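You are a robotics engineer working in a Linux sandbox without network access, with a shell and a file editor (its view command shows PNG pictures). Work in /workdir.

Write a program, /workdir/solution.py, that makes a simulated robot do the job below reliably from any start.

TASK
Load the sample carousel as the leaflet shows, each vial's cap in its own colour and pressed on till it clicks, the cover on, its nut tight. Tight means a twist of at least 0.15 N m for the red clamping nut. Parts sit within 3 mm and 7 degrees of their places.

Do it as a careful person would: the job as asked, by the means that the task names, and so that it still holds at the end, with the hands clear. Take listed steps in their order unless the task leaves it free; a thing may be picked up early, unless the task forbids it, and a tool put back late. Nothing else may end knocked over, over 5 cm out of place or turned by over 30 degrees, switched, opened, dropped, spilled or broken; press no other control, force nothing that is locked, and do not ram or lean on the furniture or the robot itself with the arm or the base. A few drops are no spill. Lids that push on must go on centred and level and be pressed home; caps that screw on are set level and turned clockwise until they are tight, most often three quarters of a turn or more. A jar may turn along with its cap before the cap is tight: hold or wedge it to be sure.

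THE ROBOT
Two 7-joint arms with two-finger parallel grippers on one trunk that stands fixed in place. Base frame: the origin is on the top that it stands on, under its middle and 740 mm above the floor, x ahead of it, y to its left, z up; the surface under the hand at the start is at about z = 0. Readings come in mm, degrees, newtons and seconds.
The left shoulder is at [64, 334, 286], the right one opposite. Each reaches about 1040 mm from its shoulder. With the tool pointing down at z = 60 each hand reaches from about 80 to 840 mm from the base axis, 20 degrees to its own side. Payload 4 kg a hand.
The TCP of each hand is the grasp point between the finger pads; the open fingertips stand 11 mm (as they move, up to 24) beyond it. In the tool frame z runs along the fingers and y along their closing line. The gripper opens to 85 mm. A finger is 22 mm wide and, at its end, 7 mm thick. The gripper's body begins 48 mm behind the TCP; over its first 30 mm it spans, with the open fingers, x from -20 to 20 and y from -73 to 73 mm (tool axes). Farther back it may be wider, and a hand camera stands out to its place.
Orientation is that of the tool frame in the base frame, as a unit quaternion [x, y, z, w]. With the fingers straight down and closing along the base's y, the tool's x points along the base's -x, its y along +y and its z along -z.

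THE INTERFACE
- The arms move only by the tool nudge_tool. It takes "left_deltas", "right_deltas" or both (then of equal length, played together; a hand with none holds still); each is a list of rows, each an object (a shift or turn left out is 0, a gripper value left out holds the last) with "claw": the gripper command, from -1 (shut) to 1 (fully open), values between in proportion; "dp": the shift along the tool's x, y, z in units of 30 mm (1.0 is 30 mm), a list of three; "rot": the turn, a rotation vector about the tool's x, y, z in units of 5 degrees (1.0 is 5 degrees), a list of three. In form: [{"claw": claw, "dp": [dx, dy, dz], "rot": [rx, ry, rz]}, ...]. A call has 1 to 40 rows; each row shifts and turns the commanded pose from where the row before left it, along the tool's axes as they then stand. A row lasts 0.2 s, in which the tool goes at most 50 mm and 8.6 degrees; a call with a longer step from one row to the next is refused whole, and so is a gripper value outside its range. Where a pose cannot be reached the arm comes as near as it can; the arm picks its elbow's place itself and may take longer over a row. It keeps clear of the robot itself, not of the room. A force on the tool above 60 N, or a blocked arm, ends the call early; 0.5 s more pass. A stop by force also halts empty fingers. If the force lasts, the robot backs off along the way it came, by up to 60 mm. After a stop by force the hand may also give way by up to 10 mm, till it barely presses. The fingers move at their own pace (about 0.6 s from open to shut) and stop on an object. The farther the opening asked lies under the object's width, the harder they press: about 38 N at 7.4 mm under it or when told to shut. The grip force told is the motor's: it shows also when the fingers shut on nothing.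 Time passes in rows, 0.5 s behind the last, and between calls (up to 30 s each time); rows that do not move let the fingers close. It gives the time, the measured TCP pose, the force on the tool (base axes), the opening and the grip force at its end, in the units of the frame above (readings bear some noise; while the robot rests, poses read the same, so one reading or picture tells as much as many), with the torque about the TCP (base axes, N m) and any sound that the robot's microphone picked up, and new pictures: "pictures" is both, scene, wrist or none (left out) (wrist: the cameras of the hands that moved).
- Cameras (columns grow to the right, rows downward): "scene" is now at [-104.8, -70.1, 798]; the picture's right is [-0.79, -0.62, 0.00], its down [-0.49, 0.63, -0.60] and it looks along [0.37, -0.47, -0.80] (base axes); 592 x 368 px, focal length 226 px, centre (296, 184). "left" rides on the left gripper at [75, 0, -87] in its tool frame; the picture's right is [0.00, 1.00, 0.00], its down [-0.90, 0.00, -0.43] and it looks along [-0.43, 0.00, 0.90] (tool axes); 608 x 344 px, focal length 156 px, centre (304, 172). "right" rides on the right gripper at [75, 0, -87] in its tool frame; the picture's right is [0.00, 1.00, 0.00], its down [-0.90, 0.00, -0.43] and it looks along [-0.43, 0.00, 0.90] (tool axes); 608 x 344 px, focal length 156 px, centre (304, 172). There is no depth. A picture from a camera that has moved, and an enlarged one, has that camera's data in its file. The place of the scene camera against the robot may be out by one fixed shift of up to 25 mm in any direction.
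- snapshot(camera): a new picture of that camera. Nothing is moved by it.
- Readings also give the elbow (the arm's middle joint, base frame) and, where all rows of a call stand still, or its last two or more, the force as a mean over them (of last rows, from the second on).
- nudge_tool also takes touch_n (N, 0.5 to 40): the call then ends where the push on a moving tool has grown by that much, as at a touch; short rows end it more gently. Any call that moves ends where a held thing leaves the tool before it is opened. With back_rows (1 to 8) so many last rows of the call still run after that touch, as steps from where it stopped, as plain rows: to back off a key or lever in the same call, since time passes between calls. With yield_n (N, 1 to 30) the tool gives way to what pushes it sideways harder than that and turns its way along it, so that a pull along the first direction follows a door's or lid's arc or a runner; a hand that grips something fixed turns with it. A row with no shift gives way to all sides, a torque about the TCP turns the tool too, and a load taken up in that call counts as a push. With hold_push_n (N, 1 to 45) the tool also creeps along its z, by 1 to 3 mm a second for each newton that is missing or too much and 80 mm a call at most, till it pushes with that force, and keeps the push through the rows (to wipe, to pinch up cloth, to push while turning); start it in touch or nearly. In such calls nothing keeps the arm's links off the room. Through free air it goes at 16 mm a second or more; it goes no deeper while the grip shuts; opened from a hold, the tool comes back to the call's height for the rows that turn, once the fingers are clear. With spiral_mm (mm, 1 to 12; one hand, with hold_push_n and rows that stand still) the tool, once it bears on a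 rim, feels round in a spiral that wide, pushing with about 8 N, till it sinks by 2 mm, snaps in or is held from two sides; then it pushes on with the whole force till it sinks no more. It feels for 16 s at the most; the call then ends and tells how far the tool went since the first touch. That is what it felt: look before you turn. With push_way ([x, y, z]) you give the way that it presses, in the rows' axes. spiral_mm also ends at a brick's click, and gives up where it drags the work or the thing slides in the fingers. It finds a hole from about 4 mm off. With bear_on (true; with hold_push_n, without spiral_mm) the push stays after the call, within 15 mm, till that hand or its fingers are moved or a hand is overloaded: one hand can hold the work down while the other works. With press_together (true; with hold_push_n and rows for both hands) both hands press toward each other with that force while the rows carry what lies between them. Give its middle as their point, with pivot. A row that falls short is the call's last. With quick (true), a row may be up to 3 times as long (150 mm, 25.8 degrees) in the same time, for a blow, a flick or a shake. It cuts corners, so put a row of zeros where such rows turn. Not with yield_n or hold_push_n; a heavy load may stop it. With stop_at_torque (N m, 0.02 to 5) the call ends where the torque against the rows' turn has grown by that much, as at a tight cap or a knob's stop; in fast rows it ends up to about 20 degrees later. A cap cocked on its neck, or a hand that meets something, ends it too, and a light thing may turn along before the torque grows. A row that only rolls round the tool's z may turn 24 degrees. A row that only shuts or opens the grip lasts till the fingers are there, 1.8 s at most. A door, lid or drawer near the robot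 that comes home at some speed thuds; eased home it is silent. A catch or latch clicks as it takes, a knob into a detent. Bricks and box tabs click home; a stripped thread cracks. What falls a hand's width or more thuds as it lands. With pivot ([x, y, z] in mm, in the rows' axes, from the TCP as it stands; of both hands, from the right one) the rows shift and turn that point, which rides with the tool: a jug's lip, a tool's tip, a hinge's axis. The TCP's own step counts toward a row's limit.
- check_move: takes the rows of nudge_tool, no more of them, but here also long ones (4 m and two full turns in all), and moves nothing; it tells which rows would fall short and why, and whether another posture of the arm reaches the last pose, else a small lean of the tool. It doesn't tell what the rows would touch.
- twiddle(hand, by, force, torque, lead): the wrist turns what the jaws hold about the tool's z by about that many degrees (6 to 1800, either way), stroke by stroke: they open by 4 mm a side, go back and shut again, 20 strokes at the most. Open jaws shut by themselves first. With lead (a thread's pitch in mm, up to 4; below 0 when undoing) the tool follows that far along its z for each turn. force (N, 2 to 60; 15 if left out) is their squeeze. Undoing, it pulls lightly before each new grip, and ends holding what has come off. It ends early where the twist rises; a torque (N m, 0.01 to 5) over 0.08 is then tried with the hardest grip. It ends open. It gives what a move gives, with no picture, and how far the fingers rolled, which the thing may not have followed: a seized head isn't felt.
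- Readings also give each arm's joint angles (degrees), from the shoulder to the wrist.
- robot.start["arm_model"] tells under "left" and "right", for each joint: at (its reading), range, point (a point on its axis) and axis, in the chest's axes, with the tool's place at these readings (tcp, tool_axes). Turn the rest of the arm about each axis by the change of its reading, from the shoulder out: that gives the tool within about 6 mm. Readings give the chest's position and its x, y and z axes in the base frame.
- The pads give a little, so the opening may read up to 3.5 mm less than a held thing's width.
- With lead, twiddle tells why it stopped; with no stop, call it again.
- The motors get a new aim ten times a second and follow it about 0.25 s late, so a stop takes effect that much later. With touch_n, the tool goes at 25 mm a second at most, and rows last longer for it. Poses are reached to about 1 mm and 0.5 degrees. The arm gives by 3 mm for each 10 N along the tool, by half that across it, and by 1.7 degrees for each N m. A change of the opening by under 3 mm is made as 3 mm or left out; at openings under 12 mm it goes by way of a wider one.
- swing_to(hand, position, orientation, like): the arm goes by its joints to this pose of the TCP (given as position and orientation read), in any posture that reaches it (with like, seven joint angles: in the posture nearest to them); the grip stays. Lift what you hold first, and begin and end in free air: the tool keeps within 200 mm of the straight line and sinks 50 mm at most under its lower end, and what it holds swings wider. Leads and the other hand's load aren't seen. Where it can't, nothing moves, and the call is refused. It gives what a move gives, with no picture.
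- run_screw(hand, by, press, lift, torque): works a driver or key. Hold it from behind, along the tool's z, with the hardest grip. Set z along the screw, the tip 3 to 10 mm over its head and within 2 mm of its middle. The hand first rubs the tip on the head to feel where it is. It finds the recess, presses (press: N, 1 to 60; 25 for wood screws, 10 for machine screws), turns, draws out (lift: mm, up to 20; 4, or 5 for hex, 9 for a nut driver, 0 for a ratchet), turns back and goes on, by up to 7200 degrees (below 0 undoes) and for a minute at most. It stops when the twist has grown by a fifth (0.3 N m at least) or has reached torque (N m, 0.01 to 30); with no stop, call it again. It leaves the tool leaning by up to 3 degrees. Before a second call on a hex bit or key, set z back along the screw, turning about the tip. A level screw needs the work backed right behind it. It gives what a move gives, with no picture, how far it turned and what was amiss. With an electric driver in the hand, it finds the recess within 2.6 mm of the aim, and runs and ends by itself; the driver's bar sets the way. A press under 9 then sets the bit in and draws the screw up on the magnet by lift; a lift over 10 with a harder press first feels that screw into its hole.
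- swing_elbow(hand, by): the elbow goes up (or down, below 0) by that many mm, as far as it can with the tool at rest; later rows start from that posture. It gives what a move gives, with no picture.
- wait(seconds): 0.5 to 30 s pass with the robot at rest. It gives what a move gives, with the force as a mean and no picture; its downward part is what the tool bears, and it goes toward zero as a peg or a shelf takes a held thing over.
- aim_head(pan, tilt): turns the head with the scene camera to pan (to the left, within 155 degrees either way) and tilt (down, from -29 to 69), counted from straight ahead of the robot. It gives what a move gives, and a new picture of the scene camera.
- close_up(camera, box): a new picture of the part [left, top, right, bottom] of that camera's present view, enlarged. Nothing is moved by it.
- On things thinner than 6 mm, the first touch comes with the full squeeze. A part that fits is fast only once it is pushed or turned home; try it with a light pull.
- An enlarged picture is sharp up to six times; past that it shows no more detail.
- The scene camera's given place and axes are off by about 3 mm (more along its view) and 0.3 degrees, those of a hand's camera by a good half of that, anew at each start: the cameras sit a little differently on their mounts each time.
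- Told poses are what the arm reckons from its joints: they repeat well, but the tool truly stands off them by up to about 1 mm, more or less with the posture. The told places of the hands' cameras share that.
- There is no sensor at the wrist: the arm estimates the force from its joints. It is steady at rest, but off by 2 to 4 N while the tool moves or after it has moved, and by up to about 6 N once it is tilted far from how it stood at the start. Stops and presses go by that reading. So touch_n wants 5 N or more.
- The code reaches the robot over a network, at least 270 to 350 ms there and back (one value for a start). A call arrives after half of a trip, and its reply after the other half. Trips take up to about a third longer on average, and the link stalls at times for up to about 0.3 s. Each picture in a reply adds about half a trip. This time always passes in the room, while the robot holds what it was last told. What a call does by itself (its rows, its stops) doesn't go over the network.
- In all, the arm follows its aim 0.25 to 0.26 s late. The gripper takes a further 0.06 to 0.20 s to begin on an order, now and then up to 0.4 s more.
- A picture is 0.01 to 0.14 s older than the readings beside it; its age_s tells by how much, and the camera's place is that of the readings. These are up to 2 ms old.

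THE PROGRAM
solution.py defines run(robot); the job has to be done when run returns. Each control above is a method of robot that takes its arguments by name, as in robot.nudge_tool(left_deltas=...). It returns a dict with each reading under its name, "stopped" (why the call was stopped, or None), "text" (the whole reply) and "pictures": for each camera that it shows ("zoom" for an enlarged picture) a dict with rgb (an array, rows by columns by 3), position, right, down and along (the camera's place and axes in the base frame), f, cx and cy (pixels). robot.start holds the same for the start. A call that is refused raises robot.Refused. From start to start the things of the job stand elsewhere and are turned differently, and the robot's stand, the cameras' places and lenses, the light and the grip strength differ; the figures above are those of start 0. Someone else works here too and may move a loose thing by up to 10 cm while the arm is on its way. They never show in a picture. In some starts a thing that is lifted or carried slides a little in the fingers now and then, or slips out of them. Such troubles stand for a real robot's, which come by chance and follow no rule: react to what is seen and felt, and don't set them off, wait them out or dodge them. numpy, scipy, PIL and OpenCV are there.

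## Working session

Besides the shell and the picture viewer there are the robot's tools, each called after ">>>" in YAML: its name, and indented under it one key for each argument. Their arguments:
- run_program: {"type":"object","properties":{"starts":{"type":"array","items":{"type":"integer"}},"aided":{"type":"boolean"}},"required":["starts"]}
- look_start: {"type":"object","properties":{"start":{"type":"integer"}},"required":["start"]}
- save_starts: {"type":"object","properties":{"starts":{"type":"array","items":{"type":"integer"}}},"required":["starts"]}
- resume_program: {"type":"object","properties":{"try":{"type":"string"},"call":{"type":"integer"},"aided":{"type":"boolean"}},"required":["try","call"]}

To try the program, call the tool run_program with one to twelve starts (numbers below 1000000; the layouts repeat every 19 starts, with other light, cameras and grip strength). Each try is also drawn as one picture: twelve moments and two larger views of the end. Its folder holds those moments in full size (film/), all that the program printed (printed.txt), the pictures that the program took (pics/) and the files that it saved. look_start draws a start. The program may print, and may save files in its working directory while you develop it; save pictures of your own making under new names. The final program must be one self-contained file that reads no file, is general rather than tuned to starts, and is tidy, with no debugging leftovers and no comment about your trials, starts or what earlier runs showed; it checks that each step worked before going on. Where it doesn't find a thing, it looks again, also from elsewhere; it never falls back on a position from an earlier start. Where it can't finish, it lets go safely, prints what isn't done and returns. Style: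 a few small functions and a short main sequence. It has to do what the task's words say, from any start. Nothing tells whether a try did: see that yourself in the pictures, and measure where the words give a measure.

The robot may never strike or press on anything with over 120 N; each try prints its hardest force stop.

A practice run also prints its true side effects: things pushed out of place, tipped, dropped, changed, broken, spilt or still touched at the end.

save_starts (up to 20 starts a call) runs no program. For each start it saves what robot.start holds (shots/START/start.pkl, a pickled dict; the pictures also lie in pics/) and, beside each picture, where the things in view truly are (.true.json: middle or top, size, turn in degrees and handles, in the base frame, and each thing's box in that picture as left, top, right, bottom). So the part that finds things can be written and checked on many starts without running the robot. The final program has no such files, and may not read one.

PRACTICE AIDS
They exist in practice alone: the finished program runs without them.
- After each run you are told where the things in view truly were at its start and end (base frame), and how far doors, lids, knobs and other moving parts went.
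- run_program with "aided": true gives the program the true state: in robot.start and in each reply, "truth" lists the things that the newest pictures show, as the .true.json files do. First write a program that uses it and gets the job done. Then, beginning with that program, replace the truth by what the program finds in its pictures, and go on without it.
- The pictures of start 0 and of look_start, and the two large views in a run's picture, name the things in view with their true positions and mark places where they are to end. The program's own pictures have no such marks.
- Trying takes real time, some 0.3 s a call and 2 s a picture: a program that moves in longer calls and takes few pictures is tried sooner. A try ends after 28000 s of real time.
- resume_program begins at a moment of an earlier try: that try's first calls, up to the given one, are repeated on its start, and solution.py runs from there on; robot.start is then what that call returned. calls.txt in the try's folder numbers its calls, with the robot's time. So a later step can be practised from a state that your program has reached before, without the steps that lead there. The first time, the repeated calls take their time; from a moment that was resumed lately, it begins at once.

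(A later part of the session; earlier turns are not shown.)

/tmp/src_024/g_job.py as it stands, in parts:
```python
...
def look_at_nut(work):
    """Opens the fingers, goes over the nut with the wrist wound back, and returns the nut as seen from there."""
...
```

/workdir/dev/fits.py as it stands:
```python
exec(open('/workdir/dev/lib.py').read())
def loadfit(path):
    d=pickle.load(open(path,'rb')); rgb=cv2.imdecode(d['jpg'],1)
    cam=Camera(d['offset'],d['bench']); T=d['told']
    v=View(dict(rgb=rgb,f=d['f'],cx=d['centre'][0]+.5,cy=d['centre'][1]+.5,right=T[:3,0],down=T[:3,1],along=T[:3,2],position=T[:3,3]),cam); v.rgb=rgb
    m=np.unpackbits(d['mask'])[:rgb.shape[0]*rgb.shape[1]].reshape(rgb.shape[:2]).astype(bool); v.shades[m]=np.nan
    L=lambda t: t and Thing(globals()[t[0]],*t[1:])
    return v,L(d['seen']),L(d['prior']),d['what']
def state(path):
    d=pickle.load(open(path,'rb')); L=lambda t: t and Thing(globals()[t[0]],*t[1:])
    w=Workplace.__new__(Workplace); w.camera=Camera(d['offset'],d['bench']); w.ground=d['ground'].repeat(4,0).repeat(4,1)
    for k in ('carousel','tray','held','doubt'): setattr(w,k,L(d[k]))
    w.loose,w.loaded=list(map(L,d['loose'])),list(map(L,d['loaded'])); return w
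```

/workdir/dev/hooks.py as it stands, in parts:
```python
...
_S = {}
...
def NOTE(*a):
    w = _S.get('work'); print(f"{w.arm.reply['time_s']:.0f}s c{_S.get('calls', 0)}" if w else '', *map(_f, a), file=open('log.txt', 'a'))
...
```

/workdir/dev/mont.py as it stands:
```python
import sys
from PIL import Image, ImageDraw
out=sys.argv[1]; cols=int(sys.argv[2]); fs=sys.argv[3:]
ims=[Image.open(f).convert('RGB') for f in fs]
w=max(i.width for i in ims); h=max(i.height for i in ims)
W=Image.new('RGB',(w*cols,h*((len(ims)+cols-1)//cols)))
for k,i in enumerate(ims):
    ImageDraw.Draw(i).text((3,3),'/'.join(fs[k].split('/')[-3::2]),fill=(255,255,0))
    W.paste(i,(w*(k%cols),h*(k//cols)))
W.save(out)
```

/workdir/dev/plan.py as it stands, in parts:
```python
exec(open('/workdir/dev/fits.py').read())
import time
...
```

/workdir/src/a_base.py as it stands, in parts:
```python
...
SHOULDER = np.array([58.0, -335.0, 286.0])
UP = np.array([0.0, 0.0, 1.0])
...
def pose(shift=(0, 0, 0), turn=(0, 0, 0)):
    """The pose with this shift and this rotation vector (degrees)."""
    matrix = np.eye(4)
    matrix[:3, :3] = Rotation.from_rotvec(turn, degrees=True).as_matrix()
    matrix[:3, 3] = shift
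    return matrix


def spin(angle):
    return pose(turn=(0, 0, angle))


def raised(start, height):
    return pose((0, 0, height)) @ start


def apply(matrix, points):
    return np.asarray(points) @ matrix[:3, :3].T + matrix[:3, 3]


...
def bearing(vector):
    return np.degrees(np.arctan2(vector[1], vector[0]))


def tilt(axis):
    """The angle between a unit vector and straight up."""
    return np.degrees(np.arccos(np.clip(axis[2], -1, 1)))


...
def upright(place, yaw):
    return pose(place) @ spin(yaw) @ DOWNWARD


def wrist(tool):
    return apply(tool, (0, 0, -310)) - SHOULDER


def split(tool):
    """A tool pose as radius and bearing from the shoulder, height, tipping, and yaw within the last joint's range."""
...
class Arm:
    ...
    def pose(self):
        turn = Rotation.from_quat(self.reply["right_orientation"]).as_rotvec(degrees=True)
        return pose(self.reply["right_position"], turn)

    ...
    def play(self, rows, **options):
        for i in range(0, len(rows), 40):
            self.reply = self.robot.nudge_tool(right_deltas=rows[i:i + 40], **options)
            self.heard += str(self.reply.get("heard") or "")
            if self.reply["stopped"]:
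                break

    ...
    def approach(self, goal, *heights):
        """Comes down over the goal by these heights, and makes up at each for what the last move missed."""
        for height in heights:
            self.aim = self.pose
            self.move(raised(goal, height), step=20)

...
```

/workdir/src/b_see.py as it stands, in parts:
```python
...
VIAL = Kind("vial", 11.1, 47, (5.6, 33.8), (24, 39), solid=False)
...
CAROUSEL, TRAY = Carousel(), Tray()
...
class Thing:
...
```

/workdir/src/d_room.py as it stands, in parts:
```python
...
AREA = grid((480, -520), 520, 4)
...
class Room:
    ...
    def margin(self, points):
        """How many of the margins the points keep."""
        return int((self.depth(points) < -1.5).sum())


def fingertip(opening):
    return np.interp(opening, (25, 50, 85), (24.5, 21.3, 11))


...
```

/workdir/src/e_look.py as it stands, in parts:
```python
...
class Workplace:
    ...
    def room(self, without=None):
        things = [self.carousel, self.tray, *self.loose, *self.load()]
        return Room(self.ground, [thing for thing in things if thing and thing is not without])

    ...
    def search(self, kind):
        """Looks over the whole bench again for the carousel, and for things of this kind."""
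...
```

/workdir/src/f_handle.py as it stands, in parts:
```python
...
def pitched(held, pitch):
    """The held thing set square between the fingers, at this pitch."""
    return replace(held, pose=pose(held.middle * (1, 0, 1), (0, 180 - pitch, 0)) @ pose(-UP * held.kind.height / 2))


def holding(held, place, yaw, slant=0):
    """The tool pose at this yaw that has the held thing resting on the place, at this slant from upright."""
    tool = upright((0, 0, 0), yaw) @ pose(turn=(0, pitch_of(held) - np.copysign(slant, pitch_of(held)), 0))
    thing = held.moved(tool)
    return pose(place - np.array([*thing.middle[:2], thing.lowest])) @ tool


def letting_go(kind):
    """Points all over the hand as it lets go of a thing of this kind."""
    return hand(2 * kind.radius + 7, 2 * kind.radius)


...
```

```bash
cd /workdir; awk '{c=substr($2,2)+0} c>=455 && c<=506 || c>=670 && c<=700' runs/025_start68/log.txt | cut -c1-130 | head -50; R=runs/025_start68; ls $R/fit05*.jpg $R/fit04[89]*.jpg| tr '\n' ' '; echo; grep -v "track\|in place\|above\|lower\|examine" runs/025_start70/log.txt | awk '{c=substr($2,2)+0} c>=200 && c<=300' | cut -c1-150
```

```text
716s c457 track 0.90 (0.5 -0.2) 2.02
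718s c459 in hand cover 0.91 (-2.0 -0.0 27.5) (0.1 -0.0 -0.4) 5.44
718s c460 track 0.93 (0.0 0.2) -0.00
721s c462   above (-0.1 -0.6)
725s c463 lower cover True (-0.2 -0.5 -1.1) 50.86 snap
728s c466 track 0.83 (-0.0 -0.1) -0.86
728s c467 in place cover 0.88 (-1.0 0.4 0.1) 0.25
728s c467 ===== start_nut
767s c488 search nut (468.4 -668.5) 0.50 (378.0 -449.4) 0.83
780s c494 inspect nut (748.2 -874.5 6.9) 23.72 0.92
780s c494 choose 5.10 4 (870.3 -38.0 -256.5 -17.6 -24.6 0.0 144.4) 0
788s c498 hover nut (750.8 -876.4 14.2) 23.72 0.98 (0.2 -0.1 -0.0)
793s c500 gripped 31.60 23.90 (-0.3 0.7 -0.1)
795s c502 in hand nut 0.77 (0.9 0.0 17.4) (0.3 0.0 -0.6) 50.15
795s c502 choose 0.33 5 (514.9 -39.0 -170.5 -33.6 -37.3 0.0 138.0) 0
801s c506 track 0.29 (1.2 -0.0) -0.00
1115s c670 track 0.90 (-0.1 -0.0) 0.21
1118s c672   above (0.5 0.5)
1120s c673 lower nut True (0.5 -0.5 -0.5) 96.44 snap
1123s c676 in place nut 0.89 (-0.0 0.3 0.6) 2.02
1123s c676 ===== tighten_nut
1132s c680 track 0.90 (0.0 -0.3) -1.65
1132s c681 in place nut 0.98 (0.2 -0.3 7.1) 0.40
1146s c686 stroke 239.83 False (0.1 0.1 -1.0)
1146s c686    feel [] 0.00 -1.03
1157s c691 track 0.93 (0.1 0.1) 0.01
1157s c692 in place nut 0.98 (0.2 -0.3 6.2) 0.07
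1174s c697 stroke 239.65 False (-0.1 -0.2 -2.0)
1174s c697    feel [] 0.00 -2.03
runs/025_start68/fit0498.jpg runs/025_start68/fit0502.jpg runs/025_start68/fit0506.jpg runs/025_start68/fit0530.jpg runs/025_start68/fit0554.jpg runs/025_start68/fit0578.jpg 
354s c205 ===== load_vial 6
354s c205 choose 6.81 5 (356.8 4.8 -257.3 12.1 -13.3 -0.0 222.1) 0
363s c210 hover orange vial (411.8 -306.8 11.1) 90.00 0.89 (0.0 -0.1 -0.0)
367s c211 TROUBLE the fingers met something on their way to the orange vial
367s c211 ===== load_vial 6
410s c234 search vial (506.4 -618.8) 0.74 (377.7 -449.7) 0.80
492s c265 choose 9.39 4 (406.9 1.2 -252.6 14.3 -24.2 -0.0 177.2) 0
505s c269 hover orange vial (461.6 -320.2 11.1) 90.00 0.93 (0.2 -0.1 -0.0)
511s c271 gripped 22.10 29.50 (-0.2 -0.1 0.0)
512s c273 in hand orange vial 0.87 (-14.9 -0.0 22.5) (-2.8 -0.0 2.6) 117.06
512s c273 choose 0.70 5 (293.8 11.9 -248.0 -23.4 -13.5 0.0 120.0) 0
523s c277 set down 90 0 True (-0.5 -0.5 -3.7)
525s c279 choose 4.93 5 (297.7 9.3 -255.3 20.7 12.1 0.0 120.2) 0
531s c284 hover orange vial (343.4 -272.5 11.1) 90.00 0.88 (-0.3 -1.3 -0.0)
536s c286 gripped 22.10 30.00 (-0.4 -0.1 -0.1)
538s c288 in hand orange vial 0.80 (-7.5 0.0 24.8) (-0.2 0.0 0.2) 65.77
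538s c288 choose 5.38 5 (266.4 21.9 -245.5 -42.3 -50.4 0.0 140.0) 0
538s c289 choose 5.43 5 (304.6 14.4 -245.5 -42.3 -50.4 0.0 140.0) 1
538s c290 choose 5.51 5 (267.7 25.6 -245.5 64.8 11.4 0.0 280.0) 2
541s c293    arm (-76.6 108.9 -91.7 126.1 50.3 62.7 60.2) elbow 156.20  None None
547s c294    arm (-78.4 109.6 -79.0 123.3 52.6 58.1 71.0) elbow 150.20  None stopped in row 3 (right hand): the force on the tool changed by as much a
550s c294 set down 0 0 True (0.1 0.8 -0.1)
550s c295    arm (-78.4 109.7 -79.0 123.2 52.6 58.2 71.0) elbow 150.20  None None
552s c296    arm (-77.5 106.1 -82.7 124.9 49.1 57.5 68.5) elbow 175.10  None None
553s c296 choose 0.00 5 (274.2 29.7 -236.0 0.0 -0.0 -0.0 210.0) 0
553s c298    arm (-77.0 104.3 -84.7 125.7 47.1 57.2 67.3) elbow 187.90  None None
```

```bash
cd /workdir; R=runs/025_start68; python dev/mont.py pics/m.png 3 $R/fit0498.jpg $R/fit0502.jpg $R/fit0506.jpg runs/025_start70/fit0210.jpg runs/025_start70/fit0269.jpg runs/025_start62/fit0351.jpg; grep "c211\|c234\|c240\|c246" runs/025_start70/log.txt | cut -c1-400; grep "examine" runs/025_start62/log.txt | sed -n '/^6[5-9]\|^7/p' | head -3 | cut -c1-300;  grep -h "choose" runs/02[45]_*/log.txt | awk '$5>800 || substr($6,2)+0>780' | cut -c1-90
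```

```text
367s c211 TROUBLE the fingers met something on their way to the orange vial
367s c211 ===== load_vial 6
410s c234 search vial (506.4 -618.8) 0.74 (377.7 -449.7) 0.80
72s c34 examine (377.2 -382.0 -0.0) [[blue cap (355.6 -294.1 6.0) 0.00 0.99] [orange cap (311.4 -422.3 12.0) 0.00 0.95] [orange vial (301.6 -359.3 23.5) 0.00 0.85] [orange vial (345.9 -388.1 29.4) 0.40 0.75] [orange vial (440.3 -418.1 29.5) 0.05 0.66] [blue vial (378.1 -355.7 29.5) 0.15 0.60] [blue 
716s c382 examine (355.6 -294.3 0.0) [[blue cap (415.7 -305.0 6.0) 0.00 0.98]]
729s c388 examine (377.1 -382.1 -0.0) [[orange cap (311.2 -422.3 12.0) 0.00 0.98] [blue cap (415.6 -304.5 6.0) 0.00 0.97]]
774s c480 choose 2.21 5 (867.5 -37.5 -252.1 -16.8 -24.9 0.0 146.0) 0
868s c559 choose 1.46 5 (802.7 -33.9 -252.3 -9.0 -15.6 0.0 150.0) 0
1151s c659 choose 1.75 5 (846.7 -39.2 -251.4 -15.8 -19.0 0.0 139.7) 0
815s c505 choose 2.70 5 (859.2 -36.3 -251.6 -15.0 -26.0 0.0 150.0) 0
757s c483 choose 1.75 5 (842.0 -37.1 -251.4 -13.9 -19.7 0.0 146.0) 0
780s c494 choose 5.10 4 (870.3 -38.0 -256.5 -17.6 -24.6 0.0 144.4) 0
971s c574 choose 5.42 5 (867.7 -34.7 -251.7 -21.0 -24.7 0.0 139.6) 0
789s c508 choose 2.20 5 (851.2 -39.0 -252.0 -19.5 -21.9 0.0 137.6) 0
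761s c484 choose 2.85 4 (869.5 -30.4 -255.9 -13.0 -26.1 0.0 149.8) 0
747s c459 choose 1.46 5 (813.4 -39.1 -252.3 -12.7 -12.7 0.0 135.0) 0
737s c478 choose 2.21 5 (852.7 -42.6 -252.2 -26.0 -13.8 0.0 116.9) 0
```

View /workdir/pics/m.png

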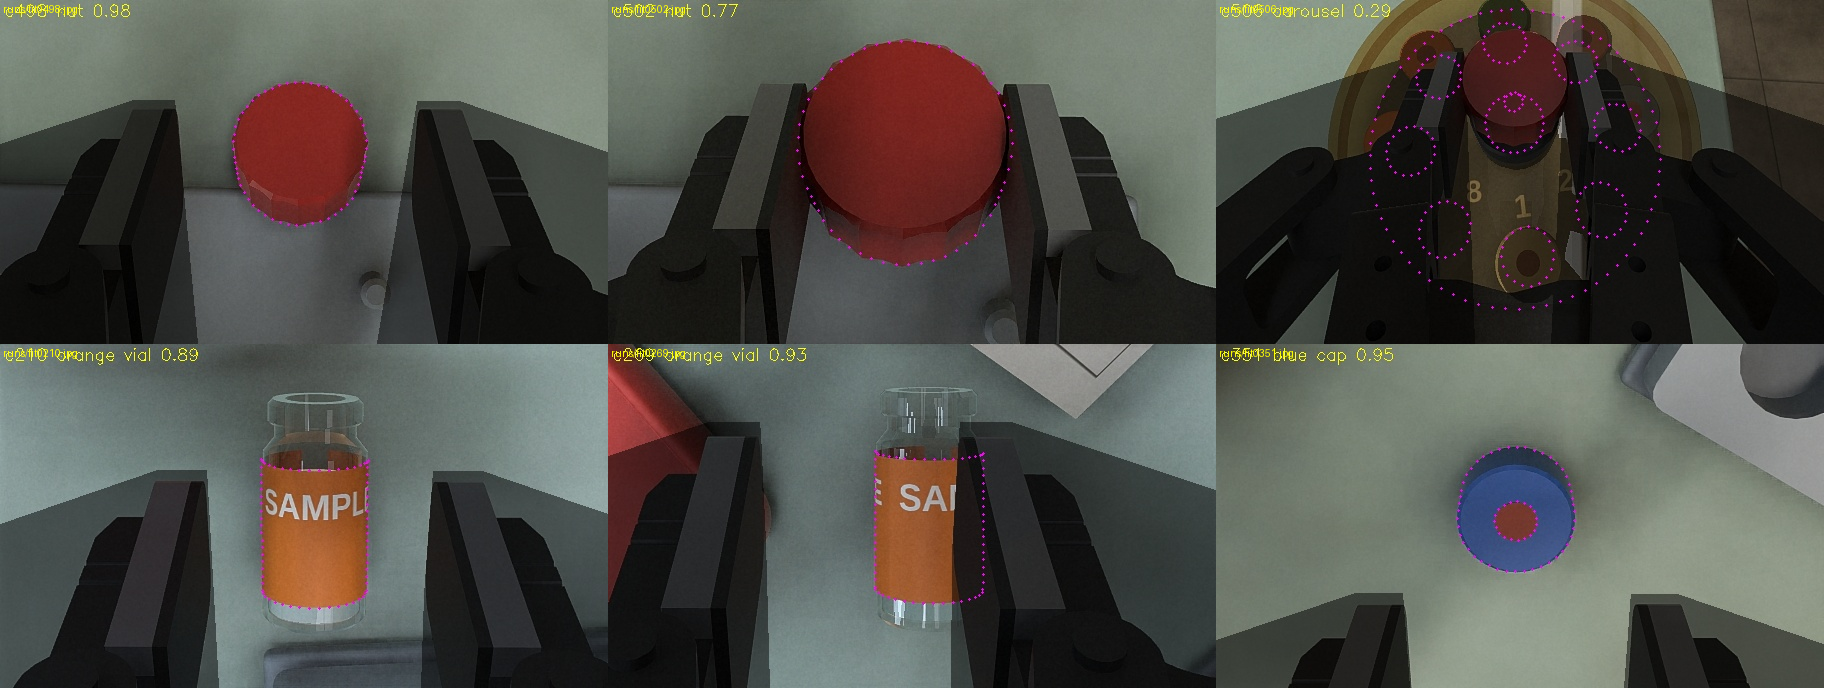

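```bash
cd /workdir; cat > /tmp/t.py <<'E'
exec(open('/workdir/dev/fits.py').read())
def posture(tool):
    w=wrist(tool); d=np.linalg.norm(w)
    a,b=(np.degrees(np.arccos(np.clip((p*p+d*d-q*q)/(2*p*d),-1,1))) for p,q in ((420,314),(314,420)))
    sh=tilt(w/d)-a
    fore=spin(bearing(w))@pose(turn=(0,sh+a+b,0))
    r,be,t=Rotation.from_matrix(fore[:3,:3].T@tool[:3,:3]).as_euler('ZYZ',degrees=True)
    return np.array([sh,a+b,r,be,t%360-180])
def ease(t):
    p=posture(t); return np.hypot(*wrist(t)[:2])>300 and np.linalg.norm(wrist(t))<700 and abs(p[2])<50 and 20<p[3]<108 and abs(p[4])<145
import warnings; warnings.simplefilter('ignore')
for path in ['025_start68/state0098','025_start70/state0205','025_start62/state0143','025_start72/state0097','025_start63/state0143']:
    g=glob.glob('runs/'+path[:-3]+'*.pkl'); f=min(g,key=lambda x:abs(int(x[-8:-4])-int(path[-4:])))
    w=state(f); part=[t for t in w.loose if t.kind.name=='vial' and tilt(t.pose[:3,2])>80][0]; room=w.room(without=part); cloud=letting_go(VIAL)
    free=4*ndimage.distance_transform_edt(room.maps[::4,::4,0]==0)-11
    spots=[s for s,sp in zip(AREA[::6,::6].reshape(-1,3),free[::6,::6].flat) if sp>20 and 260<np.linalg.norm((s-SHOULDER)[:2])<620 and s[1]<-120]
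    out=[]
    for name,pitch,slant,z,mid in (('N pick',-45,90,8,(6,0,27)),('N stand',-46,0,0,(6,0,27)),('P pick',63,90,8,(-7,0,25)),('P stand',65,0,0,(-7,0,25)),('P stand54',55,0,0,(-7,0,25))):
        held=pitched(Thing(VIAL,'blue',pose(np.array(mid)-UP*23.5)),pitch); ok=[]
        for yaw in range(0,360,20):
            t0=holding(held,z*UP,yaw,slant)
            for s in spots:
                t=pose(s)@t0
                if ease(t) and ease(raised(t,60)) and room.margin(apply(t,cloud))>=4: ok.append(s[:2])
        ok=np.array(ok); out.append(f'{name} {len(ok)} '+(str(np.unique((ok/100).round().astype(int),axis=0).tolist()).replace(' ','') if len(ok) else ''))
    print(path,len(spots)); [print('   ',o) for o in out]
E
OMP_NUM_THREADS=1 python /tmp/t.py 2>&1 | tail -40
```

```text
025_start68/state0098 104
    N pick 40 [[5,-8],[5,-5],[6,-6],[6,-5],[6,-4]]
    N stand 111 [[2,-6],[2,-5],[2,-1],[3,-7],[3,-6],[4,-7],[4,-6],[5,-8],[5,-5],[5,-4],[6,-5],[6,-4]]
    P pick 368 [[2,-6],[2,-5],[2,-2],[2,-1],[3,-7],[3,-6],[3,-2],[4,-7],[4,-6],[4,-3],[5,-8],[5,-6],[5,-5],[5,-4],[5,-3],[6,-7],[6,-6],[6,-5],[6,-4]]
    P stand 0 
    P stand54 19 [[5,-8],[6,-6],[6,-5],[6,-4]]
025_start70/state0205 90
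    N pick 29 [[4,-8],[4,-7],[5,-8],[5,-7]]
    N stand 170 [[2,-6],[2,-5],[2,-1],[3,-7],[3,-6],[3,-5],[3,-2],[4,-8],[4,-7],[4,-6],[5,-8],[5,-7]]
    P pick 332 [[2,-6],[2,-5],[2,-2],[2,-1],[3,-7],[3,-6],[3,-5],[3,-3],[3,-2],[4,-8],[4,-7],[4,-6],[4,-3],[4,-2],[5,-8],[5,-7],[5,-5],[6,-6],[6,-5]]
    P stand 3 [[4,-7]]
    P stand54 10 [[4,-8],[4,-7],[5,-8],[5,-7]]
025_start62/state0143 111
    N pick 33 [[4,-8],[4,-7],[5,-8],[5,-7],[6,-4]]
    N stand 176 [[2,-6],[2,-5],[2,-1],[3,-7],[3,-6],[3,-5],[3,-3],[3,-2],[4,-8],[4,-7],[4,-6],[5,-8],[5,-7],[5,-4],[5,-3]]
    P pick 387 [[2,-6],[2,-5],[2,-2],[2,-1],[3,-7],[3,-6],[3,-5],[3,-3],[3,-2],[4,-8],[4,-7],[4,-6],[4,-3],[4,-2],[5,-8],[5,-7],[5,-5],[5,-4],[5,-3],[6,-6],[6,-5],[6,-4]]
    P stand 3 [[4,-7]]
    P stand54 11 [[4,-8],[4,-7],[5,-8],[5,-7],[6,-4]]
025_start72/state0097 113
    N pick 51 [[4,-8],[4,-7],[5,-8],[5,-7],[6,-6],[6,-5],[6,-4],[7,-5]]
    N stand 165 [[2,-6],[2,-5],[2,-1],[3,-7],[3,-6],[3,-5],[3,-2],[4,-8],[4,-7],[4,-6],[5,-8],[5,-7],[5,-4],[6,-4]]
    P pick 412 [[2,-6],[2,-5],[2,-2],[2,-1],[3,-7],[3,-6],[3,-5],[3,-3],[3,-2],[4,-8],[4,-7],[4,-6],[4,-3],[4,-2],[5,-8],[5,-7],[5,-5],[5,-4],[5,-3],[6,-6],[6,-5],[6,-4],[7,-5]]
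    P stand 3 [[4,-7]]
    P stand54 22 [[4,-8],[4,-7],[5,-8],[5,-7],[6,-5],[6,-4],[7,-5]]
025_start63/state0143 112
    N pick 48 [[4,-8],[4,-7],[5,-8],[5,-7],[6,-6],[6,-5],[6,-4]]
    N stand 174 [[2,-6],[2,-5],[2,-1],[3,-7],[3,-6],[3,-2],[4,-8],[4,-7],[4,-6],[5,-8],[5,-7],[5,-4],[5,-3],[6,-4]]
    P pick 388 [[2,-6],[2,-5],[2,-2],[2,-1],[3,-7],[3,-6],[3,-3],[3,-2],[4,-8],[4,-7],[4,-6],[4,-3],[4,-2],[5,-8],[5,-7],[5,-5],[5,-4],[5,-3],[6,-6],[6,-5],[6,-4]]
    P stand 3 [[4,-7]]
    P stand54 17 [[4,-8],[4,-7],[5,-8],[5,-7],[6,-5],[6,-4]]
```

```bash
cd /workdir; cat > /tmp/t.py <<'E'
import glob,re,numpy as np,sys
np.set_printoptions(suppress=True,precision=2,linewidth=170)
def toward(a): a=np.radians(a); return np.stack([np.cos(a),np.sin(a)],-1)
N=np.vstack([np.zeros((2,2)),.9*toward(np.arange(5)*144),1.6*toward(np.arange(7)*154)])
V=lambda s:np.array([float(x) for x in s.split()])
R=[]
for f in sorted(glob.glob(f'runs/{sys.argv[1]}_*/log.txt')):
    k=0
    for l in open(f):
        if '=====' in l: k=0; step=l.split()[3]
        if m:=re.search(r'choose .*\((.*)\)',l): c=V(m[1])
        if m:=re.search(r'in place \w+ vial (\S+) \((.*)\)',l): sc,off=float(m[1]),V(m[2])
        if m:=re.search(r'above \((.*)\)',l): ab=V(m[1])
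        if m:=re.search(r'lower cap (\w+) \((.*)\) (\S+)',l):
            lo=V(m[2]); R.append([k,float(m[3])<49.5,*ab,*lo[:2],*N[k],c[6],c[1],sc,float(m[3])]); k+=1
R=np.array(R); ok=R[:,1]>0
print('n',len(R),'first-try ok',ok[R[:,0]==0].mean(),[ (k,int((R[:,0]==k).sum()),int(ok[R[:,0]==k].sum())) for k in range(7)])
for nm,m in(('ok',ok&(R[:,0]<2)),('fail',~ok&(R[:,0]<2))):
    print(nm,'above mean',R[m,2:4].mean(0),'sd',R[m,2:4].std(0),'|above|',np.hypot(*R[m,2:4].T).mean().round(2),'lower',R[m,4:6].mean(0),R[m,4:6].std(0),'score',R[m,10].mean().round(2))
E=R[:,2:4]+R[:,6:8]
a=np.radians(R[:,8]); Et=np.c_[-(E[:,0]*np.cos(a)+E[:,1]*np.sin(a)),-E[:,0]*np.sin(a)+E[:,1]*np.cos(a)]
from scipy.optimize import minimize
def nll(p,use):
    b=p[:2]*use[0]; t=p[2:4]*use[1]; tb=np.c_[-t[0]*np.cos(a)-t[1]*np.sin(a),-t[0]*np.sin(a)+t[1]*np.cos(a)]
    d=np.hypot(*(E-b-tb).T); q=1/(1+np.exp((d-p[4])/abs(p[5]))); return -np.sum(np.log(np.where(ok,q,1-q)+1e-4))
for use in((0,0),(1,0),(0,1),(1,1)):
    r=minimize(nll,[0,0,0,0,1,.3],args=(use,),method='Nelder-Mead',options=dict(maxiter=4000,initial_simplex=np.array([0,0,0,0,1,.3])+np.vstack([np.zeros(6),.2*np.eye(6)]))); print(use,r.x,r.fun.round(1))
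E
cp /tmp/t.py dev/capbias.py; python dev/capbias.py 025; python dev/capbias.py 024; grep -h "feel \[-\?[0-9]" runs/025_*/log.txt | awk '$(NF-1)>0.12' | cut -c1-110; grep "feel\|stroke\|in place nut" runs/025_start60/log.txt | tail -9 | cut -c1-120
```

```text
n 127 first-try ok 0.7012987012987013 [(0, 77, 54), (1, 23, 9), (2, 14, 3), (3, 11, 10), (4, 1, 0), (5, 1, 1), (6, 0, 0)]
ok above mean [-0.04  0.1 ] sd [0.47 0.4 ] |above| 0.57 lower [ 0.33 -0.12] [0.32 0.42] score 0.75
fail above mean [ 0.21 -0.23] sd [0.4  0.38] |above| 0.57 lower [ 0.46 -0.43] [0.37 0.33] score 0.73
(0, 0) [-0.52  0.31 -0.32 -0.35  1.15  1.16] 83.7
(1, 0) [-1.    1.17 -0.17 -0.31  1.89  0.35] 64.8
(0, 1) [-0.32 -0.39  0.06  0.19  1.19  1.17] 83.6
(1, 1) [-1.06  1.25 -0.01  0.06  1.99  0.36] 64.6
n 84 first-try ok 0.7857142857142857 [(0, 56, 44), (1, 12, 6), (2, 6, 0), (3, 6, 4), (4, 2, 0), (5, 2, 2), (6, 0, 0)]
ok above mean [-0.1   0.01] sd [0.46 0.46] |above| 0.58 lower [ 0.49 -0.18] [0.42 0.35] score 0.62
fail above mean [ 0.19 -0.26] sd [0.41 0.55] |above| 0.7 lower [ 0.65 -0.32] [0.28 0.43] score 0.59
(0, 0) [-0.33  0.   -0.43 -0.41  1.4   1.02] 52.2
(1, 0) [-0.54  0.45  0.03 -0.27  1.34  0.49] 46.9
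(0, 1) [-0.01 -0.21  0.66 -0.55  1.32  0.4 ] 44.1
(1, 1) [-0.27  0.51  0.57 -0.52  1.47  0.36] 38.0
1124s c672    feel [0.39 0.42 0.47 0.33 0.37 0.30 0.30 0.38 0.38 0.30] 0.36 -2.63
1216s c750    feel [0.30 0.37 0.32 0.25 0.25 0.09 0.16 0.09 0.18 0.21] 0.22 -2.53
1537s c872    feel [0.41 0.51 0.36 0.38 0.32 0.30 0.28 0.33 0.24 0.21] 0.33 -1.43
1125s c655    feel [0.08 0.20 0.23 0.39 0.37 0.24 0.42 0.37 0.37 0.53] 0.32 -0.93
998s c621    feel [0.04 0.07 0.13 0.13 0.20 0.10 0.19 0.17 0.11 0.16] 0.13 -0.63
1114s c685    feel [0.09 0.23 0.06 0.09 0.14 0.16 0.21 0.19 0.12 0.19] 0.15 -0.43
1143s c706    feel [0.35 0.52 0.48 0.34 0.30 0.24 0.29 0.25 0.15 0.25] 0.32 -5.33
1390s c795    feel [0.20 0.24 0.30 0.24 0.20 0.26 0.30 0.44 0.34 0.35] 0.29 -0.43
1297s c729    feel [0.45 0.35 0.50 0.49 0.51 0.43 0.47 0.30 0.41 0.31] 0.42 -1.43
1125s c679    feel [0.28 0.29 0.38 0.48 0.50 0.45 0.42 0.38 0.44 0.39] 0.40 -1.43
1060s c634    feel [0.23 0.20 0.10 0.10 0.09 0.21 0.09 0.22 0.19 0.30] 0.17 -0.83
1089s c655    feel [0.52 0.76 0.83 0.84 0.76 0.62 0.58 0.56 0.53 0.42] 0.64 -1.43
1043s c599    feel [0.26 0.23 0.31 0.26 0.31 0.30 0.31 0.29 0.30 0.00] 0.26 -3.23
1015s c618    feel [0.28 0.24 0.40 0.36 0.45 0.41 0.45 0.47 0.29 0.30] 0.36 -2.13
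1156s c718 stroke 239.92 False (0.3 0.4 -1.3)
1156s c718    feel [] 0.00 -1.33
1167s c724 in place nut 1.00 (0.1 -0.3 0.4) 0.10
1182s c729 stroke 240.28 False (-1.0 -0.5 -0.7)
1182s c729    feel [] 0.00 -0.73
1193s c735 in place nut 1.00 (0.3 -0.2 -0.3) 0.05
1205s c740 stroke 151.71 True (-0.4 0.0 -0.9)
1216s c750    feel [0.30 0.37 0.32 0.25 0.25 0.09 0.16 0.09 0.18 0.21] 0.22 -2.53
1226s c756 in place nut 0.98 (0.3 -0.2 -0.6) 0.06
```

```bash
cd /workdir; grep "=====\|stroke\|in place nut" runs/025_start74/log.txt | tail -12 | cut -c1-100; ls runs/025_start74/state* | tail -1;  grep "=====\|stroke\|in place nut" runs/025_start60/log.txt | tail -8 | cut -c1-100; ls runs/025_start60/state* | tail -1; cat dev/build.py
```

```text
906s c534 stroke 239.75 False (1.0 0.8 -1.2)
916s c540 in place nut 0.98 (-0.5 -0.3 3.1) 0.21
934s c545 stroke 240.25 False (1.0 0.7 -2.0)
945s c551 in place nut 1.00 (-0.4 -0.2 2.1) 0.07
959s c556 stroke 239.70 False (0.3 0.7 -1.9)
970s c562 in place nut 0.97 (-0.4 -0.3 1.3) 0.03
987s c567 stroke 239.60 False (0.2 0.7 -1.4)
998s c573 in place nut 0.98 (-0.5 -0.3 0.7) 0.22
1012s c578 stroke 240.11 False (-0.4 0.4 -1.3)
1024s c584 in place nut 0.97 (-0.4 -0.3 -0.3) 0.10
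1033s c589 stroke 36.00 True (0.0 0.7 -0.6)
1050s c605 in place nut 0.97 (-0.5 -0.3 -0.3) 0.19
runs/025_start74/state0480.pkl
1121s c697 stroke 10.79 True (-0.1 0.3 -0.4)
1138s c713 in place nut 0.98 (0.4 -0.1 1.4) 0.15
1156s c718 stroke 239.92 False (0.3 0.4 -1.3)
1167s c724 in place nut 1.00 (0.1 -0.3 0.4) 0.10
1182s c729 stroke 240.28 False (-1.0 -0.5 -0.7)
1193s c735 in place nut 1.00 (0.3 -0.2 -0.3) 0.05
1205s c740 stroke 151.71 True (-0.4 0.0 -0.9)
1226s c756 in place nut 0.98 (0.3 -0.2 -0.6) 0.06
runs/025_start60/state0580.pkl
import sys,glob
s=''.join(open(f).read() for f in sorted(glob.glob('/workdir/src/*.py')))
if 'final' in sys.argv: s=''.join(l for l in s.splitlines(True) if not l.rstrip().endswith('#dev'))
else: s+=open('/workdir/dev/hooks.py').read()+''.join(open(f).read() for f in sys.argv[1:])
compile(s,'s','exec'); open('/workdir/solution.py','w').write(s); print(s.count('\n'),'lines')
```

```bash
cd /workdir; cat > /tmp/x.py <<'E'
_S['resume']='/workdir/runs/025_start74/state0480.pkl'
def tighten_nut(work):
    arm=work.arm; R=arm.robot
    T=lambda: (arm.reply["right_ft_torque"][2], round(float(split(arm.pose)[6]),2), round(float(arm.pose[2,3]),1), arm.reply["right_force"][2])
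    look_at_nut(work)
    for n,push in ((8,11),(8,11),(8,11),(8,11),(6,11),(6,6),(6,0),(3,11),(3,6),(3,0),(3,16)):
        grip = work.carousel.pose[:3, 3] + (CAROUSEL.clamped + 1 + fingertip(31)) * UP
        arm.approach(upright(grip, split(arm.aim)[6]), 6, 2, 0)
        a=T(); arm.grip(0); b=T()
        arm.play([{}] * 3 + [{"rot": [0, 0, 2]}] * n, **(dict(hold_push_n=push) if push else {})); c=T()
        arm.reply=R.wait(seconds=1); d=T()
        arm.grip(46); e=T()
        arm.reply=R.wait(seconds=1); f=T()
        NOTE('X',n,push,'open',a,'grip',b,'turned',c,'wait',d,'opened',e,f)
        arm.aim=arm.pose
        look_at_nut(work)
E
python dev/build.py /tmp/x.py
```

```text
1418 lines
```

>>> resume_program:
  try: "025_start74"
  call: 573

```text
start 74: the program ran to its end; ended at 1222 s after 149 calls; force stops 0; side effects: none; picture: runs/026_start74/film.png
truly, at the start (base frame, mm): sample carousel middle [534.0, -592.0, 50.0], turned -35.0 degrees; white vial middle [323.0, -339.0, 24.0], turned -126.0 degrees; blue vial middle [296.0, -373.0, 24.0], turned -39.0 degrees; blue vial middle [407.0, -460.0, 30.0], turned -46.0 degrees; orange vial middle [346.0, -397.0, 30.0], turned -46.0 degrees; green vial middle [471.0, -459.0, 30.0], turned -46.0 degrees; orange vial middle [409.0, -397.0, 30.0], turned -46.0 degrees; orange vial middle [347.0, -297.0, 24.0], turned -164.0 degrees; carousel cover middle [656.0, -737.0, 23.0], turned 136.0 degrees; white snap cap middle [373.0, -494.0, 12.0], turned 134.0 degrees; blue snap cap middle [258.0, -476.0, 11.0], turned 93.0 degrees; blue snap cap middle [342.0, -462.0, 12.0], turned 134.0 degrees; orange snap cap middle [363.0, -587.0, 10.0], turned -11.0 degrees; green snap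 cap middle [311.0, -493.0, 12.0], turned 134.0 degrees; orange snap cap middle [251.0, -394.0, 6.0], turned -127.0 degrees; orange snap cap middle [404.0, -525.0, 12.0], turned 134.0 degrees
truly, at the end (base frame, mm): sample carousel middle [536.0, -585.0, 50.0], turned -96.0 degrees; white vial middle [489.0, -581.0, 31.0], turned -149.0 degrees; blue vial middle [501.0, -619.0, 31.0], turned -113.0 degrees; blue vial middle [536.0, -639.0, 31.0], turned 95.0 degrees; orange vial middle [583.0, -553.0, 31.0], turned -142.0 degrees; green vial middle [594.0, -592.0, 31.0], turned -174.0 degrees; orange vial middle [547.0, -534.0, 31.0], turned -97.0 degrees; orange vial middle [575.0, -627.0, 31.0], turned 1.0 degrees; carousel cover middle [541.0, -586.0, 69.0], turned 75.0 degrees; white snap cap middle [489.0, -581.0, 51.0], turned 82.0 degrees; blue snap cap middle [536.0, -639.0, 51.0], turned -12.0 degrees; blue snap cap middle [501.0, -619.0, 51.0], turned -1.0 degrees; orange snap cap middle [547.0, -534.0, 51.0], turned 47.0 degrees; green snap cap middle [594.0, -592.0, 51.0], turned -73.0 degrees; orange snap cap middle [575.0, -627.0, 51.0], turned 37.0 degrees; orange snap cap middle [583.0, -553.0, 51.0], turned -26.0 degrees
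```

```bash
cd /workdir; grep " X \|track\|in place" runs/026_start74/log.txt | cut -d' ' -f3- | cut -c1-260 | paste - - - | sed 's/in place nut//' | cut -c1-330
```

```text
track 0.88 (0.3 -0.7) 0.06	 0.97 (-0.6 -0.3 0.8) 0.22	X 8 11 open [-0.07 272.27 115.00 0.90] grip [-0.10 272.27 115.10 0.60] turned [-0.06 192.17 115.10 11.30] wait [-0.10 192.06 115.10 10.70] opened [-0.09 192.06 115.00 0.00] [-0.09 192.06 115.10 0.20]
track 0.90 (0.1 -0.3) 0.02	 0.98 (-0.4 -0.3 0.2) 0.09	X 8 11 open [-0.09 272.51 114.60 2.30] grip [-0.07 272.43 114.50 2.70] turned [-0.02 192.74 114.20 10.20] wait [-0.04 192.63 114.20 9.70] opened [-0.03 192.63 114.10 0.40] [-0.04 192.63 114.10 0.40]
track 0.90 (-0.1 0.1) -0.02	 0.95 (-0.5 -0.4 0.2) 0.20	X 8 11 open [-0.05 272.11 114.70 -1.10] grip [-0.08 272.11 115.50 0.00] turned [-0.05 192.17 115.20 10.70] wait [-0.06 192.17 115.20 10.80] opened [-0.09 192.17 115.10 0.70] [-0.09 192.17 115.10 0.70]
track 0.88 (-0.1 0.0) 0.02	 0.97 (-0.4 -0.3 -0.4) 0.06	X 8 11 open [-0.17 272.27 115.10 0.70] grip [-0.18 272.27 115.00 0.50] turned [0.34 192.74 109.80 6.80] wait [0.13 192.40 109.80 5.90] opened [-0.01 192.40 109.70 -0.80] [-0.01 192.40 109.80 -0.80]
track 0.86 (0.0 0.3) 0.02	 0.98 (-0.5 -0.3 -0.2) 0.13	X 6 11 open [-0.02 272.43 115.10 0.40] grip [-0.10 272.43 114.90 1.70] turned [0.27 212.77 109.20 9.00] wait [0.09 212.52 109.20 8.90] opened [-0.04 212.52 109.10 0.70] [-0.04 212.52 109.20 0.80]
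track 0.94 (0.8 0.3) -1.71	 1.00 (-0.4 -0.4 -0.3) 0.06	X 6 6 open [-0.05 272.27 114.80 0.10] grip [0.05 271.94 115.40 1.00] turned [0.20 212.63 112.20 3.40] wait [0.07 212.27 112.20 5.10] opened [-0.12 211.80 110.20 -1.00] [-0.12 211.80 110.30 -1.20]
track 0.91 (0.3 -0.3) -2.20	 0.95 (-0.3 -0.4 -0.3) 0.15	X 6 0 open [-0.15 272.27 114.40 0.10] grip [-0.12 272.27 114.70 0.60] turned [-0.04 212.63 113.70 -1.30] wait [-0.15 212.52 113.70 -0.60] opened [-0.21 212.52 114.50 0.40] [-0.21 212.52 114.30 0.30]
track 0.67 (0.7 0.8) 3.72	 0.98 (-0.4 -0.4 -0.3) 0.08	X 3 11 open [-0.12 272.11 114.40 0.70] grip [-0.02 272.43 115.60 -0.40] turned [0.13 242.93 111.50 7.60] wait [0.09 242.67 111.50 6.60] opened [-0.05 242.67 111.40 0.50] [-0.06 242.67 111.40 0.20]
track 0.71 (0.2 -0.0) 0.12	 0.98 (-0.5 -0.3 -0.3) 0.06	X 3 6 open [-0.17 272.59 115.30 1.40] grip [-0.23 272.59 115.70 3.40] turned [0.18 242.93 114.50 4.10] wait [0.07 242.67 114.50 4.60] opened [-0.13 242.26 112.20 0.60] [-0.14 242.26 112.40 0.50]
track 0.68 (1.3 -0.1) -6.58	 0.97 (-0.5 -0.5 -0.2) 0.21	X 3 0 open [-0.15 272.59 115.20 2.00] grip [-0.20 272.59 115.20 3.50] turned [0.18 242.93 115.00 0.10] wait [-0.02 242.67 115.00 0.10] opened [-0.15 242.67 115.00 0.30] [-0.16 242.67 114.90 0.40]
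track 0.71 (-0.1 0.5) -1.53	 1.00 (-0.4 -0.4 -0.6) 0.05	X 3 16 open [-0.04 272.27 114.40 0.40] grip [0.00 272.27 114.80 0.30] turned [0.27 242.77 109.10 12.10] wait [0.13 242.42 109.10 12.20] opened [-0.07 242.42 109.00 1.10] [-0.07 242.42 109.10 1.00]
track 0.69 (0.5 -0.0) -0.32	 0.95 (-0.3 -0.5 -0.4) 0.04	
```

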